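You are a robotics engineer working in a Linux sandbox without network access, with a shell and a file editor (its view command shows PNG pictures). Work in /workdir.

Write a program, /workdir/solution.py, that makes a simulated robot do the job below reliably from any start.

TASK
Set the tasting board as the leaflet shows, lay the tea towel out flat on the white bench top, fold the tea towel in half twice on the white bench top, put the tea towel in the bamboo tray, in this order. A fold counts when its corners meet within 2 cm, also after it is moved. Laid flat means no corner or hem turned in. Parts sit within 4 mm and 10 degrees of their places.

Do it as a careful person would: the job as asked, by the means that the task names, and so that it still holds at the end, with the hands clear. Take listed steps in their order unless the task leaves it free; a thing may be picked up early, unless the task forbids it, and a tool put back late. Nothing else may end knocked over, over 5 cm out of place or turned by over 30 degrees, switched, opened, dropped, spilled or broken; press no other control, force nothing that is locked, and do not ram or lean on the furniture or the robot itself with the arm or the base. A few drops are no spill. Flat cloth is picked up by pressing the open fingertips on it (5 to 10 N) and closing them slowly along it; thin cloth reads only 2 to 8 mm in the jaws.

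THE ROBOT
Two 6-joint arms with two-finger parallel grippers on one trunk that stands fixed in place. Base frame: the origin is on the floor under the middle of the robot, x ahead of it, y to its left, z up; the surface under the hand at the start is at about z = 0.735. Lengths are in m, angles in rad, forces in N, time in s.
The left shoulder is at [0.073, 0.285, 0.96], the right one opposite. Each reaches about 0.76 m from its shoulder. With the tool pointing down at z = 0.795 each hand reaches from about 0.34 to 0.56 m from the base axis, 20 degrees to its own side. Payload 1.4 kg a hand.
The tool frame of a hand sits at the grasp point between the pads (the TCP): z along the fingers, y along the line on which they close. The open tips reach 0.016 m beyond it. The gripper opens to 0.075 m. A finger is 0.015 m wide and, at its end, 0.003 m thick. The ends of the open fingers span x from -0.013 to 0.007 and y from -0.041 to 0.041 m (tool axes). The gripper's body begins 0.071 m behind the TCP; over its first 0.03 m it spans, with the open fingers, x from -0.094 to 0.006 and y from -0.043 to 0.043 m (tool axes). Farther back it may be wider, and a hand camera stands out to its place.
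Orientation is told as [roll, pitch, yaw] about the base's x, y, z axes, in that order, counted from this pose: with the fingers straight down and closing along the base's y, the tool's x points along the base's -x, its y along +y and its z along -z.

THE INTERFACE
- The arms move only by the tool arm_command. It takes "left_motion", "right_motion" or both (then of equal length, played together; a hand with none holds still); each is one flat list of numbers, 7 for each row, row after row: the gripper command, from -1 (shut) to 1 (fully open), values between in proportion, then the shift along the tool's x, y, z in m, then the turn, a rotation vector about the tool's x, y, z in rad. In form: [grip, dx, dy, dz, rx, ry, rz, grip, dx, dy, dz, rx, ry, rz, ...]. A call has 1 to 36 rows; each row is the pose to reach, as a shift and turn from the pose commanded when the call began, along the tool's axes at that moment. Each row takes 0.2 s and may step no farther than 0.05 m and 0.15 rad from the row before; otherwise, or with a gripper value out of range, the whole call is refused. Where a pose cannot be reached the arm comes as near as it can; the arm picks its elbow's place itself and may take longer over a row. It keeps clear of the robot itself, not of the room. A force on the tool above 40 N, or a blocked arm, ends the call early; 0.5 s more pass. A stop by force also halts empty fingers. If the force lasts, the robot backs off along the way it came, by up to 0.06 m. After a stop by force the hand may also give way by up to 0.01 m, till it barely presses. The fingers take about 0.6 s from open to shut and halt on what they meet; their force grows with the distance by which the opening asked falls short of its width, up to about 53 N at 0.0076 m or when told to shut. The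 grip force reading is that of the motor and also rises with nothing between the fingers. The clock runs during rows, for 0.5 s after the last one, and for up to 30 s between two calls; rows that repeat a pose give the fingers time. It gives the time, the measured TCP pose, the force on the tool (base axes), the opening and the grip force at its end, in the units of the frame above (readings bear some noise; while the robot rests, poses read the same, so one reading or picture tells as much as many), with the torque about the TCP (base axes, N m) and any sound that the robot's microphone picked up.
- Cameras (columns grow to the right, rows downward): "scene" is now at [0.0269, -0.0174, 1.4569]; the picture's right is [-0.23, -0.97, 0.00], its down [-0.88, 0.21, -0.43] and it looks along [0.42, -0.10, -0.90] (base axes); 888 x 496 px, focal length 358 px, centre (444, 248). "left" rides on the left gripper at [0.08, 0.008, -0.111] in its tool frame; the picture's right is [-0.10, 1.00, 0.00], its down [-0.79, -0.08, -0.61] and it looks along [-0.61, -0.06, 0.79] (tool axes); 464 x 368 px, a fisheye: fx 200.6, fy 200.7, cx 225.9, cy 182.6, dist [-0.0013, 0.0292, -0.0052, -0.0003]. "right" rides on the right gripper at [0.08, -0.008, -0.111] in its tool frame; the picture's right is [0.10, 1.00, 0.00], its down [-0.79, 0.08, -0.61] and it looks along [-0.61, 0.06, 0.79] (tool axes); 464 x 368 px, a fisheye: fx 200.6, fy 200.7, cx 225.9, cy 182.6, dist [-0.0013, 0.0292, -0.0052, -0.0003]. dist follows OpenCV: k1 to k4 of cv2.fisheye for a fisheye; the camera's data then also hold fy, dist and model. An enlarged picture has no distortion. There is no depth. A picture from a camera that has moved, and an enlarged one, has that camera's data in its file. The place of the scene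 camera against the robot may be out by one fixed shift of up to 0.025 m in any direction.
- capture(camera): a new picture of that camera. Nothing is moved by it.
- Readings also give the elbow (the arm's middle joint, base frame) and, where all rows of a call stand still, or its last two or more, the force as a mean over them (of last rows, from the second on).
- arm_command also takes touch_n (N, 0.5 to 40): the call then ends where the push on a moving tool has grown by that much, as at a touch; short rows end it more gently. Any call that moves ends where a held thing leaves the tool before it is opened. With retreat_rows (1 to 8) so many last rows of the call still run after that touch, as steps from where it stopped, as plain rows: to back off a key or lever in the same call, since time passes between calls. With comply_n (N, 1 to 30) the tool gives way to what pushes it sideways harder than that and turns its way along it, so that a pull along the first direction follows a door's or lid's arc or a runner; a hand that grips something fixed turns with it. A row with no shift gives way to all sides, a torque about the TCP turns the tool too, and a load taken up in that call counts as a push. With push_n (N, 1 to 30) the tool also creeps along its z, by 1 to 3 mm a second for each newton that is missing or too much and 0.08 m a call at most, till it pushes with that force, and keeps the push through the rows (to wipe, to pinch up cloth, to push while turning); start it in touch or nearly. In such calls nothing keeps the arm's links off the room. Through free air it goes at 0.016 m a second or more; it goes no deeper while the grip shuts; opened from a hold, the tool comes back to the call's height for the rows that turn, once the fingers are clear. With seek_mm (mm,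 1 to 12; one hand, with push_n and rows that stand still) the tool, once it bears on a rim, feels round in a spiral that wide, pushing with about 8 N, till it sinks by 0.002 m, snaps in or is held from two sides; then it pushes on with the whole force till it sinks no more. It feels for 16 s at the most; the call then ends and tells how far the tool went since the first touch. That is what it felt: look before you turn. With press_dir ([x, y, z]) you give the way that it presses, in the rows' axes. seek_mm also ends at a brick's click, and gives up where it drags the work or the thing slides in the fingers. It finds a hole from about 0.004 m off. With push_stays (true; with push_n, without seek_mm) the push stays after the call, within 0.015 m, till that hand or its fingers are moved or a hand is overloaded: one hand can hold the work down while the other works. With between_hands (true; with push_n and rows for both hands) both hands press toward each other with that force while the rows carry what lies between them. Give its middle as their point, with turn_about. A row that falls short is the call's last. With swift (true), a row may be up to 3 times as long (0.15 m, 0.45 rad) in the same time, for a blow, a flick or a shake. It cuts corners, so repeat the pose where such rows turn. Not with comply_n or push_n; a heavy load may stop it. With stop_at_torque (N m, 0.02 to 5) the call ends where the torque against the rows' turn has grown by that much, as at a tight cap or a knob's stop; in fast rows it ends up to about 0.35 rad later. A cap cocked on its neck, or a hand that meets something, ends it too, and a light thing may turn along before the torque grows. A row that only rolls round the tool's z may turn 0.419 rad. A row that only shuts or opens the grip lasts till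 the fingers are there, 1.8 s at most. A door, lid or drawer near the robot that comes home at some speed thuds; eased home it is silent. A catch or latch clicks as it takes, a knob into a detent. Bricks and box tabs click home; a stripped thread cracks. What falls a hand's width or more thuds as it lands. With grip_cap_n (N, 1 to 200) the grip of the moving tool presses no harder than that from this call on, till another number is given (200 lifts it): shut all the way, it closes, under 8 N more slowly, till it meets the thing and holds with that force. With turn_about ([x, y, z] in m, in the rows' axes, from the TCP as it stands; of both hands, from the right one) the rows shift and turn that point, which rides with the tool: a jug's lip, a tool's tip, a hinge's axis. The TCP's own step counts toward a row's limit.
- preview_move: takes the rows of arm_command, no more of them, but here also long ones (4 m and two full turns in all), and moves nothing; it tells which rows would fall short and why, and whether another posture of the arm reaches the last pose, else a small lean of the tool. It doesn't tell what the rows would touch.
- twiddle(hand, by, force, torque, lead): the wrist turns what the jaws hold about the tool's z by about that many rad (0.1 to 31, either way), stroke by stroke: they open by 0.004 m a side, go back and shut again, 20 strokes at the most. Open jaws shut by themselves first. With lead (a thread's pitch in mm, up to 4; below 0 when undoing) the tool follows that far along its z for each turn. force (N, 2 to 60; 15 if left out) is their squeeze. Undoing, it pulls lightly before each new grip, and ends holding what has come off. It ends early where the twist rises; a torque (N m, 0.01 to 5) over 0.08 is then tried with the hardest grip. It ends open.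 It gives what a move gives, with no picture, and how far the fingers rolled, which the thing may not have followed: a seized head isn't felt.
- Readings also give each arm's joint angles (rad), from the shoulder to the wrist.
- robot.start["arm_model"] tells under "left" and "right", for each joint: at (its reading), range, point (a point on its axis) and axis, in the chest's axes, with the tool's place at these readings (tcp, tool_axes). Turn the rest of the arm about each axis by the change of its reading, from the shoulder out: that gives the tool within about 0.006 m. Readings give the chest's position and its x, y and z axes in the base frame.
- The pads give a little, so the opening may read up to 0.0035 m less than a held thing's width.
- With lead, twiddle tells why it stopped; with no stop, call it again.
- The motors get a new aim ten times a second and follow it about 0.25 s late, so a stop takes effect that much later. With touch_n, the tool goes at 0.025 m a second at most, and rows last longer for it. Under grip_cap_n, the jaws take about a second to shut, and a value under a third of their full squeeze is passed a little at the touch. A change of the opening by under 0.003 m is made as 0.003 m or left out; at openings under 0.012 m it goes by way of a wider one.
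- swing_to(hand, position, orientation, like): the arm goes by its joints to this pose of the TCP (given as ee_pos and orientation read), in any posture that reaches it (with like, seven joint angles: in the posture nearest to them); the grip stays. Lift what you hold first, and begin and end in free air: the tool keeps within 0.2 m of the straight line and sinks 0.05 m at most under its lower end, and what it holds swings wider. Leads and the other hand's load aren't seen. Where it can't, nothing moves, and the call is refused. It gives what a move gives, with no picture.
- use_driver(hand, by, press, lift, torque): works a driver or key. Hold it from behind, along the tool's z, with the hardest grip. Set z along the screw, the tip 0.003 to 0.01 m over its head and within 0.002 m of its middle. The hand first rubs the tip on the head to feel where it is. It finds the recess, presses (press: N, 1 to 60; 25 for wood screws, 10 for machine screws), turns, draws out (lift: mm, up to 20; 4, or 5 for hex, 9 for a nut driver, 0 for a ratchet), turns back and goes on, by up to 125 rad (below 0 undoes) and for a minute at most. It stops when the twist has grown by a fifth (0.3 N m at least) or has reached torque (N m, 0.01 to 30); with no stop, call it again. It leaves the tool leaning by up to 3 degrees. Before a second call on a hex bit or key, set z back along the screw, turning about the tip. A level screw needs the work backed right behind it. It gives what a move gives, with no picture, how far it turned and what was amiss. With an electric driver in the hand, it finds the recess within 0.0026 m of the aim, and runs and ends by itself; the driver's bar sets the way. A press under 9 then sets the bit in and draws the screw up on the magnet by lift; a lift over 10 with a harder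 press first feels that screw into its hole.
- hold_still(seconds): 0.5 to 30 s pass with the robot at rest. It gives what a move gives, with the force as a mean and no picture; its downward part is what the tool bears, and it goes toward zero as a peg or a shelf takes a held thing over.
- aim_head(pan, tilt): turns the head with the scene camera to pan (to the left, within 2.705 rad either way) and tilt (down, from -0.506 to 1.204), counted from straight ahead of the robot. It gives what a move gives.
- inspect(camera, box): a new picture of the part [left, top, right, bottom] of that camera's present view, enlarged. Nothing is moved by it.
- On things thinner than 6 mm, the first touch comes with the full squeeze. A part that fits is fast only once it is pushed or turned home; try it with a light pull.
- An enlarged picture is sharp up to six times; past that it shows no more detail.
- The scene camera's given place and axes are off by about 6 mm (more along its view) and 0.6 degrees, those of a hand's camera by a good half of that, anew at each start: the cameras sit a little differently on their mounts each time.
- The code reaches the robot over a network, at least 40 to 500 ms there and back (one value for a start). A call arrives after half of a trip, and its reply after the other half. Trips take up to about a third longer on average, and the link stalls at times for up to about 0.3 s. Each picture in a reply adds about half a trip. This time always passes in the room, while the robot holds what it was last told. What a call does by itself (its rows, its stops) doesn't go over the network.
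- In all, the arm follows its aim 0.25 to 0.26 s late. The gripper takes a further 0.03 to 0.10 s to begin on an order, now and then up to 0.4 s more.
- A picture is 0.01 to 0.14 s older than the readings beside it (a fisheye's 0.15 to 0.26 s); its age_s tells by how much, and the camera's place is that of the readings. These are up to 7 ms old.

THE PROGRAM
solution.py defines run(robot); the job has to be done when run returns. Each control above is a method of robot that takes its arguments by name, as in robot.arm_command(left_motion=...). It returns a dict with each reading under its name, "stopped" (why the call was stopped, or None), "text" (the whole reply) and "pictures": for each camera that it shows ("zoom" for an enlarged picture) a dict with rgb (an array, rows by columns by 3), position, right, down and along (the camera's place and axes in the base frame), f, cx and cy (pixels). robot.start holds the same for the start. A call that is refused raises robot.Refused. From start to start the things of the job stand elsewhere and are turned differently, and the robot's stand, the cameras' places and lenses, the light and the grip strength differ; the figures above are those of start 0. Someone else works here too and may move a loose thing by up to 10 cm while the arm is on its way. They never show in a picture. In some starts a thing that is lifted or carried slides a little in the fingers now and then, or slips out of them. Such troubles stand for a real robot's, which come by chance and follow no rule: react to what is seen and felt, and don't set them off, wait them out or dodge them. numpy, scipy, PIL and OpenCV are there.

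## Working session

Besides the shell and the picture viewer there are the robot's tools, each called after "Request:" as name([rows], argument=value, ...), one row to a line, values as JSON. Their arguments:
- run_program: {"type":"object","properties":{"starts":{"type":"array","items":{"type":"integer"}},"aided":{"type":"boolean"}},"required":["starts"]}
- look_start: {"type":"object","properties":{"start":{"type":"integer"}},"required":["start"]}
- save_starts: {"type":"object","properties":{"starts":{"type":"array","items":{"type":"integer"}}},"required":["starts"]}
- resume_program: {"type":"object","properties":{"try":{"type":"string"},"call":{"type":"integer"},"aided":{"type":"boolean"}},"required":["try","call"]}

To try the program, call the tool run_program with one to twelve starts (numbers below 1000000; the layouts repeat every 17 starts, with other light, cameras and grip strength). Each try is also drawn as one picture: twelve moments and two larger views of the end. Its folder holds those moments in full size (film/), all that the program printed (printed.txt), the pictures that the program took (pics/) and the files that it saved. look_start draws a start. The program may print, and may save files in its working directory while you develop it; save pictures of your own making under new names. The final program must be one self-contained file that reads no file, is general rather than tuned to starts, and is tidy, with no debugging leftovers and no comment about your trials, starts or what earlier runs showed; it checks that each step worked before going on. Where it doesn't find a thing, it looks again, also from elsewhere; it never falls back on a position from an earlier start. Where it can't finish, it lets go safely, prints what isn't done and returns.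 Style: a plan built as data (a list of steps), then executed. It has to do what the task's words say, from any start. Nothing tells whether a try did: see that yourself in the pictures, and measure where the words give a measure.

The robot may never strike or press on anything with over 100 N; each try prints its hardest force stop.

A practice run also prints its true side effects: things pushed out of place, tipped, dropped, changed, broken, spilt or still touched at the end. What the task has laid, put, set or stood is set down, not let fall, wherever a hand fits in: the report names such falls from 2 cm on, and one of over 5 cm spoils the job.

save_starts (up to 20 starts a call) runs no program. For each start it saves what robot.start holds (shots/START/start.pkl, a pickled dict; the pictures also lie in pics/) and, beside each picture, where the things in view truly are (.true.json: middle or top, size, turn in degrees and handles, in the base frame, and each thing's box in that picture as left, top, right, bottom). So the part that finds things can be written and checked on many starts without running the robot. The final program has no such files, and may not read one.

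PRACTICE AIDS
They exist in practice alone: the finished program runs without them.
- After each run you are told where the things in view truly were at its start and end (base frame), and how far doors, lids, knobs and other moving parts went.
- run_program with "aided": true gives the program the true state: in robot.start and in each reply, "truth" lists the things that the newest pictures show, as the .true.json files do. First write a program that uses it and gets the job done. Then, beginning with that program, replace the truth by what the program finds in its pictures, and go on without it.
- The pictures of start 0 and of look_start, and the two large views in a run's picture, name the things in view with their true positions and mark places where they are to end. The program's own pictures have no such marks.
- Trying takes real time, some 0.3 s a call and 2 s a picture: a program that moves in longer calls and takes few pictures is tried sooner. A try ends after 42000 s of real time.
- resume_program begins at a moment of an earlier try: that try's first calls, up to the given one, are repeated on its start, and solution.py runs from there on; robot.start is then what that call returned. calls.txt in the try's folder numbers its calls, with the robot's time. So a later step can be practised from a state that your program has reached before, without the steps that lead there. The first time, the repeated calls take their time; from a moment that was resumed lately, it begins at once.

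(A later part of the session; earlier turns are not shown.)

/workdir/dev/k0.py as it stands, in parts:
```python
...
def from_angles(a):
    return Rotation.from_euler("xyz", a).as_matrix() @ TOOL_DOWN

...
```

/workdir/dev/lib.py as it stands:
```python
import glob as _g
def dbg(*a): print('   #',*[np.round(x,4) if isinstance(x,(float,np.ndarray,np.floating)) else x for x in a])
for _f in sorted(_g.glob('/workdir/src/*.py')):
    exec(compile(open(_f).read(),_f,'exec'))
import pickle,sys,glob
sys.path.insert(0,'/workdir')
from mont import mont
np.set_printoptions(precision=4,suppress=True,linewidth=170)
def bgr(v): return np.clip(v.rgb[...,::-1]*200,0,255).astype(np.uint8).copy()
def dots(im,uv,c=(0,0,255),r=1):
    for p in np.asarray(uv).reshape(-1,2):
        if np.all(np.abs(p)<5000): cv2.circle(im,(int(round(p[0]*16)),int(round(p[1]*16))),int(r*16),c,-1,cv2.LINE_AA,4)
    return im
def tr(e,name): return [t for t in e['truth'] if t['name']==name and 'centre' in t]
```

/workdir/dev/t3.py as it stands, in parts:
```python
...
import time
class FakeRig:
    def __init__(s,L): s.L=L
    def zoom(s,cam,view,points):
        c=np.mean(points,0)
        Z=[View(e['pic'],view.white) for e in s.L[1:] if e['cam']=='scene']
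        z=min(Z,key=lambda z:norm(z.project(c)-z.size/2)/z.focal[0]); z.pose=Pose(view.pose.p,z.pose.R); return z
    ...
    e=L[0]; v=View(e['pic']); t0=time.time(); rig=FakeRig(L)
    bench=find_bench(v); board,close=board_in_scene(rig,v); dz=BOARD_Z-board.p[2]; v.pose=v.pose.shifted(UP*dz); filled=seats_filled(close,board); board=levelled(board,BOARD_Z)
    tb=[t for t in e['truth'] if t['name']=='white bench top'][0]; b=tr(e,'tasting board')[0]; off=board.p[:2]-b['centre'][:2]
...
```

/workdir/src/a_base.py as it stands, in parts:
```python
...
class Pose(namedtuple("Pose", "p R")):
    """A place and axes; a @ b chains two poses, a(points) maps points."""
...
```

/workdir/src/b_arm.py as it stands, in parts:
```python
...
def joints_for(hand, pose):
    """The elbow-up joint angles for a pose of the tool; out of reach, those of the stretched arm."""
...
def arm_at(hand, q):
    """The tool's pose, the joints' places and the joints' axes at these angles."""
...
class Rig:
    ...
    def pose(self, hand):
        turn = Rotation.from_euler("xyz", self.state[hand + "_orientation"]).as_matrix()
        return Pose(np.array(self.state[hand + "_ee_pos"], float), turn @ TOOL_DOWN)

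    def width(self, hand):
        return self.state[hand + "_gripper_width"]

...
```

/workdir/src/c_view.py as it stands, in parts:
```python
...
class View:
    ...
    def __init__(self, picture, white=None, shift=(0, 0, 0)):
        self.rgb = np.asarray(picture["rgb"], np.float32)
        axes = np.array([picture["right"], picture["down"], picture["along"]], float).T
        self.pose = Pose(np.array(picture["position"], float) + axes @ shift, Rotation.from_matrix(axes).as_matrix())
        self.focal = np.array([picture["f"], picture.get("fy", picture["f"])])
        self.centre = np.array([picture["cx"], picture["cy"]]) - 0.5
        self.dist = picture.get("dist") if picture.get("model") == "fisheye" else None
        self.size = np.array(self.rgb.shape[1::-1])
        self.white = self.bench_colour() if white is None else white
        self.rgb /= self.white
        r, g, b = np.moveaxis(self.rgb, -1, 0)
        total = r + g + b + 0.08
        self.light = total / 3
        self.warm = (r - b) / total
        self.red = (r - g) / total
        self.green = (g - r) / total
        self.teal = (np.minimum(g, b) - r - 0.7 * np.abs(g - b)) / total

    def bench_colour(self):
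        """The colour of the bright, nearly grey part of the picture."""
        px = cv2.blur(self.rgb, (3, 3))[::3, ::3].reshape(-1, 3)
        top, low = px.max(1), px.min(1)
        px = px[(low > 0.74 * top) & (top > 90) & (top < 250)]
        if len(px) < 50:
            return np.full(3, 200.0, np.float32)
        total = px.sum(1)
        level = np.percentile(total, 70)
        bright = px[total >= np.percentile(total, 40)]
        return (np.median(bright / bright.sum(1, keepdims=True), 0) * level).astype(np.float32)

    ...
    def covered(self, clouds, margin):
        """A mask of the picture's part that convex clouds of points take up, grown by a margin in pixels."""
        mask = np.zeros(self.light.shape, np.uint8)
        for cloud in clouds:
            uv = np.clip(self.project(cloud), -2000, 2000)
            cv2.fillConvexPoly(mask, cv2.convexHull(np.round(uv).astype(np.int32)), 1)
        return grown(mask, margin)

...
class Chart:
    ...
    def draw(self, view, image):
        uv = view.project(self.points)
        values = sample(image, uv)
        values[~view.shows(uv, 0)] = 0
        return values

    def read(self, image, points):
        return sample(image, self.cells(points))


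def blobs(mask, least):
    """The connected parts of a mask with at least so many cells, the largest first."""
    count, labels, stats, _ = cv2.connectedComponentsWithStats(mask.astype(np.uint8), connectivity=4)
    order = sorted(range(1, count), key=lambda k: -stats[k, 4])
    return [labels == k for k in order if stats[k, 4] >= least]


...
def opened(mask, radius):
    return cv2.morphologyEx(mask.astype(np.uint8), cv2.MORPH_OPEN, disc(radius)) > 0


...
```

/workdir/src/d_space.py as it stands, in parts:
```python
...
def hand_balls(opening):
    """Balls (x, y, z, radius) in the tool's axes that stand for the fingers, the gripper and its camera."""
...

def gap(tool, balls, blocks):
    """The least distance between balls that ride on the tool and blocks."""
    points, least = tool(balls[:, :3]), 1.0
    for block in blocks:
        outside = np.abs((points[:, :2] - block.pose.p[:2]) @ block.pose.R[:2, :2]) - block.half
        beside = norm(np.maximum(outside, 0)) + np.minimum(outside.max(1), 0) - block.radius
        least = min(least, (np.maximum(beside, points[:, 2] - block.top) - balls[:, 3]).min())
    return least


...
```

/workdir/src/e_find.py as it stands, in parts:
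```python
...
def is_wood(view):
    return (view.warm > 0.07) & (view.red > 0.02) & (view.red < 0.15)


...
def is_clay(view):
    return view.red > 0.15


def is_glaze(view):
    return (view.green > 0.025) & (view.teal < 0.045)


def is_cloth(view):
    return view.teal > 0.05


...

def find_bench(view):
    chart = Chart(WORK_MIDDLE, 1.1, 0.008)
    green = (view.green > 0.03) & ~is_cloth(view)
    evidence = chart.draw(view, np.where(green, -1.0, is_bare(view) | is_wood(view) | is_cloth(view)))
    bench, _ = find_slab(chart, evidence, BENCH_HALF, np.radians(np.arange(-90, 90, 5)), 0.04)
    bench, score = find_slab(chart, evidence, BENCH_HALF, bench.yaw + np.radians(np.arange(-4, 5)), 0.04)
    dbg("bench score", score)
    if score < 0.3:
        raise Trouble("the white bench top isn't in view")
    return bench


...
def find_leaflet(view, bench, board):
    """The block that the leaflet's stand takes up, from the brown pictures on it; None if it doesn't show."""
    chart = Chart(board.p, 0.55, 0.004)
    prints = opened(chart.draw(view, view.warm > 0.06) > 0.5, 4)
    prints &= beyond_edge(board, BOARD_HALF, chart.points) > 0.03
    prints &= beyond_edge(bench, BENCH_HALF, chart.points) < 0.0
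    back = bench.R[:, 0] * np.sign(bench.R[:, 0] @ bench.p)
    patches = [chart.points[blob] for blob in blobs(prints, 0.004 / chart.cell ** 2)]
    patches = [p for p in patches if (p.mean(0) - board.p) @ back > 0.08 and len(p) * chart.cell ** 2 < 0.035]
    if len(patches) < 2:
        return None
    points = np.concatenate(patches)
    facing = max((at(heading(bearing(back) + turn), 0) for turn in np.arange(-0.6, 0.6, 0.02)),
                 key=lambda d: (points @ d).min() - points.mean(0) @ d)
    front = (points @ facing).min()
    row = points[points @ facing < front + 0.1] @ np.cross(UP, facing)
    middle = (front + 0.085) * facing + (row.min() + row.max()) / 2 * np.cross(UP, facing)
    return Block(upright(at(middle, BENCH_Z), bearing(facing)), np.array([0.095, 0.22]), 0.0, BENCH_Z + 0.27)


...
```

View /workdir/pics/a.png

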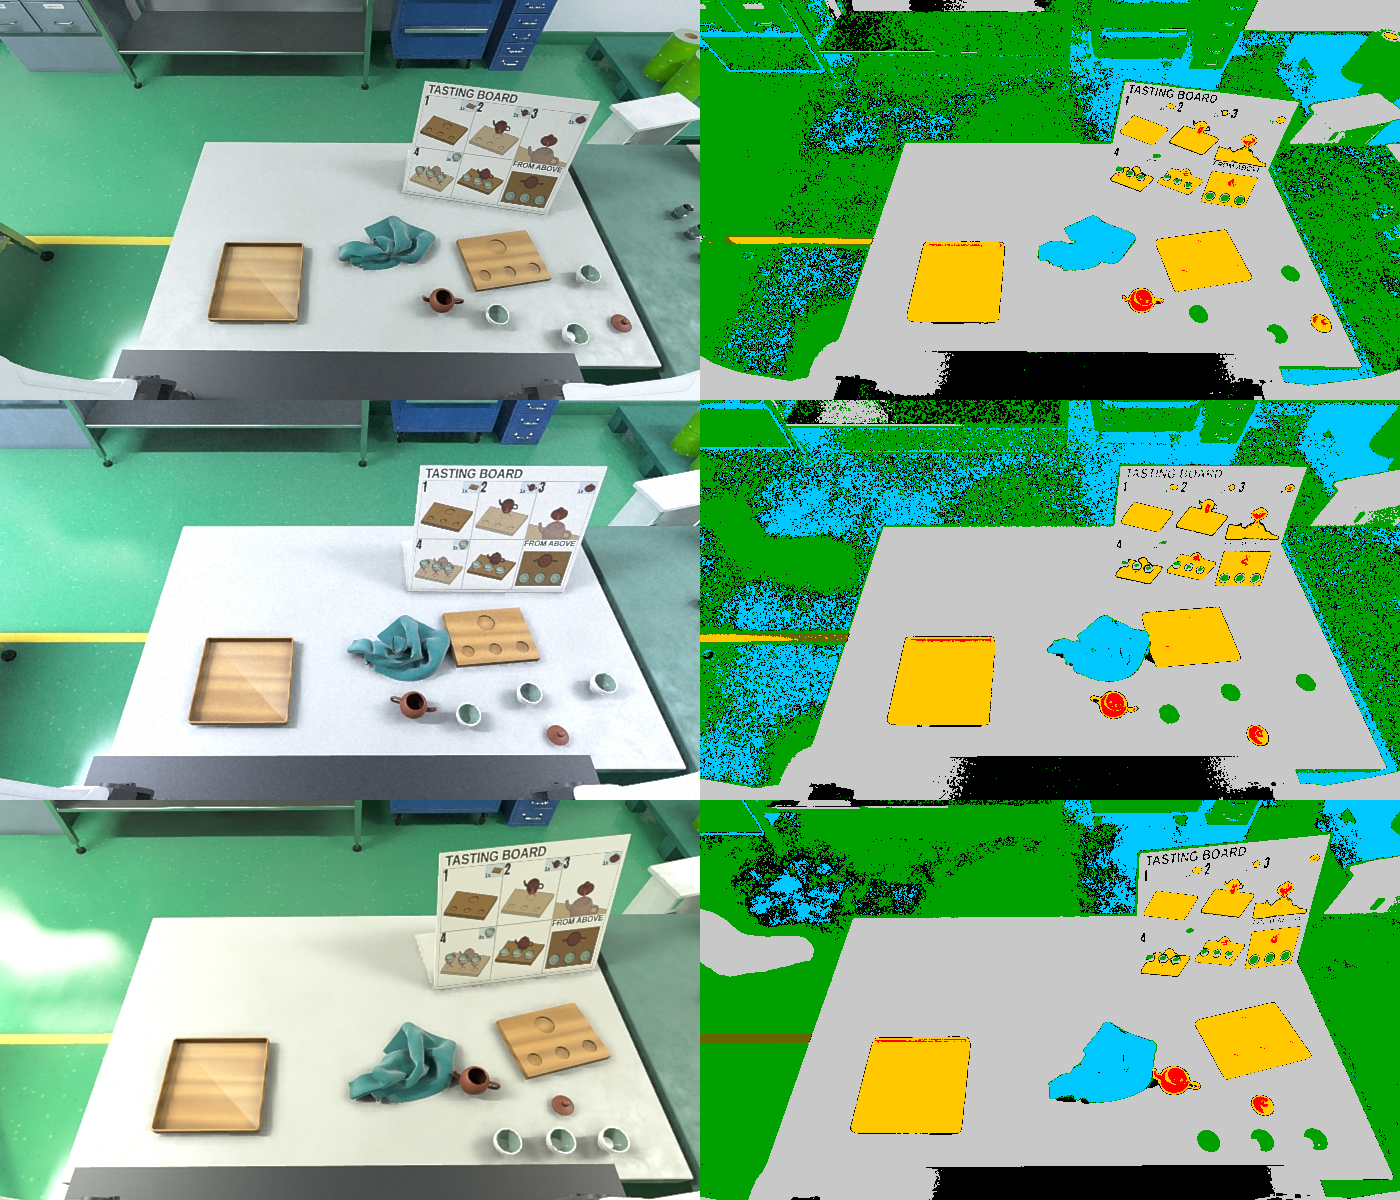

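```bash
cd /workdir; python3 - <<'E'
s=open('src/c_view.py').read()
a=s.index("        self.red = "); b=s.index("    def bench_colour")
s=s[:a]+'''        self.red = (1.25 * (r + b) - 2.5 * g) / total - 0.6 * np.maximum(b - r, 0) / total
        self.green = (g - r) / total
        off_hue = cv2.blur(g - b, (3, 3))
        self.teal = (g - r - np.maximum(3 * off_hue, -off_hue)) / total

'''+s[b:]
s=s.replace("(1.25 * (r + b) - 2.5 * g) / total - 0.6 * np.maximum(b - r, 0) / total","np.minimum(1.25 * (r + b) - 2.5 * g, 1.5 * (r - g)) / total")
open('src/c_view.py','w').write(s)
s=open('src/e_find.py').read()
s=s.replace("(view.warm > 0.07) & (view.red > 0.02) & (view.red < 0.15)","(view.warm > 0.07) & (view.green < -0.02) & (view.red < 0.06)")
s=s.replace("return view.red > 0.15","return view.red > 0.07")
s=s.replace("(view.green > 0.025) & (view.teal < 0.045)","(view.green > 0.025) & (view.teal < 0.03)")
s=s.replace("def find_bench(view):","def find_bench(view, robot_mask):")
s=s.replace("is_cloth(view)))\n    bench, _","is_cloth(view)) * ~robot_mask)\n    bench, _")
s=s.replace("opened(chart.draw(view, view.warm > 0.06) > 0.5, 4)","opened(ndimage.binary_fill_holes(chart.draw(view, view.warm > 0.05) > 0.5), 2)")
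s=s.replace("blobs(prints, 0.004 /","blobs(prints, 0.0025 /")
open('src/e_find.py','w').write(s)
s=open('src/d_space.py').read()
s=s.replace('''def gap(tool''','''def robot_mask(rig, view):
    """The part of a picture that the robot's base, arms and hands take up."""
    cube = np.array(list(itertools.product((-1, 1), repeat=3)))
    clouds = [cube * [0.165, 0.43, 0.05] + [0, 0, 0.8]]
    for hand in SIDES:
        tool, joints, _ = arm_at(hand, joints_for(hand, rig.pose(hand)))
        links = [*joints[1:5], tool([-0.044, 0, -0.09])]
        clouds += [np.concatenate([a + 0.045 * cube, b + 0.045 * cube]) for a, b in zip(links, links[1:])]
        clouds += [tool(ball[:3] + ball[3] * cube) for ball in hand_balls(rig.width(hand))]
    return view.covered(clouds, 2)


def gap(tool''')
open('src/d_space.py','w').write(s)
s=open('dev/t3.py').read()
s=s.replace("class FakeRig:","import k0\nclass FakeRig:\n    def pose(s,h): return Pose(np.array(s.L[0]['state'][h+'_ee_pos']),k0.from_angles(s.L[0]['state'][h+'_orientation']))\n    def width(s,h): return .075")
s=s.replace("find_bench(v)","find_bench(v,robot_mask(rig,v))")
open('dev/t3.py','w').write(s)
E
cd dev; python3 t3.py
```

```text
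   # bench score 0.5597
17 bench [10.  6.] 90 board [ -6. -12.] 13 -1.0 0 tray 0.83 []
     t [3. 2.] 0.63 0.76 yaw -1 | t [ 550. -437.] 0.07 0.00 yaw -86 | l [-4. -1.] 0.58 | c [-2.  0.] 0.82 | c [-0.  3.] 0.59 | c [-2. -2.] 0.39 | c [585. 155.] 0.17 1.7
   # bench score 0.5508
18 bench [-0. 16.] 90 board [12.  2.] 15 0.2 0 tray 0.8 []
     t [-1. -0.] 0.72 0.79 yaw 1 | l [-2.  0.] 0.73 | c [-3.  2.] 0.59 | c [-0.  1.] 0.63 | c [-1.  1.] 0.63 | c [547. 222.] 0.43 1.3
   # bench score 0.7243
19 bench [-25.  -1.] 90 board [ 1. -1.] 23 -0.4 0 tray 0.79 []
     t [ 1. -1.] 0.66 0.88 yaw -2 | l [-0.  0.] 1.00 | c [ 1. -1.] 0.95 | c [-0. -1.] 0.95 | c [-0.  2.] 0.73 1.3
   # bench score 0.7174
20 bench [-24.  -6.] 89 board [ 8. -6.] 20 0.1 0 tray 0.85 []
     t [1. 2.] 0.68 0.81 yaw -1 | l [-0.  1.] 0.64 | c [1. 1.] 0.49 | c [-1.  4.] 0.53 | c [-1.  2.] 0.63 1.2
   # bench score 0.566
22 bench [10. -5.] 90 board [2. 7.] 19 0.1 0 tray 0.73 (array([ 6., 11.]), 90)
     t [ 2. -2.] 0.63 0.81 yaw 1 | l [-2.  0.] 0.62 | c [-1.  0.] 0.50 | c [ 0. -1.] 0.65 | c [-1.  2.] 0.55 | c [484. 406.] 0.38 1.3
   # bench score 0.5724
24 bench [-1. 11.] 90 board [13. -3.] 12 0.5 0 tray 0.87 []
     t [-0.  2.] 0.65 0.79 yaw -1 | l [-0. -0.] 0.56 | c [-2.  2.] 0.61 | c [-1.  2.] 0.69 | c [-0. -1.] 0.45 | c [637.  80.] 0.36 1.3
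   # bench score 0.5672
25 bench [ 362. -134.] -13 board [-3.  1.] 6 0.5 0 tray 0.0 (array([ 874., -105.]), 63)
     t [ 3. -1.] 0.73 0.83 yaw 1 | t [532. 374.] 0.15 0.00 yaw 56 | l [-1. -0.] 0.77 | l [435. 127.] 0.66 | l [668. 240.] 0.58 | c [-2.  0.] 0.80 | c [-0. -2.] 0.86 | c [-1.  0.] 0.92 | c [566. 665.] 0.20 | c [449. 389.] 0.37 1.7
   # bench score 0.5881
27 bench [  5. -11.] 90 board [-1. -9.] 13 -0.9 0 tray 0.81 (array([ 9., 11.]), 90)
     t [1. 2.] 0.68 0.78 yaw -1 | l [-2.  1.] 0.94 | c [-0.  3.] 0.83 | c [-3. -1.] 0.95 | c [-2.  0.] 0.84 | c [611.  23.] 0.12 1.3
   # bench score 0.6685
28 bench [-19.   5.] 88 board [ 3. -7.] 17 -0.7 0 tray 0.75 []
     t [1. 1.] 0.73 0.90 yaw -2 | l [-1.  0.] 1.00 | c [-2.  1.] 0.88 | c [0. 3.] 0.87 | c [-2.  1.] 0.84 1.2
   # bench score 0.6611
30 bench [-22.  -0.] 89 board [ 6. -8.] 14 -0.3 0 tray 0.82 []
     t [1. 1.] 0.67 0.88 yaw -0 | l [-0. -1.] 1.00 | c [-1. -1.] 0.88 | c [ 1. -1.] 0.91 | c [-3.  0.] 0.55 1.3
   # bench score 0.6098
32 bench [-9.  3.] 88 board [ 3. -5.] 21 -0.7 0 tray 0.76 []
     t [2. 1.] 0.64 0.83 yaw -2 | l [-3.  0.] 0.56 | c [-0.  3.] 0.62 | c [-4.  1.] 0.54 | c [3. 1.] 0.51 1.3
```

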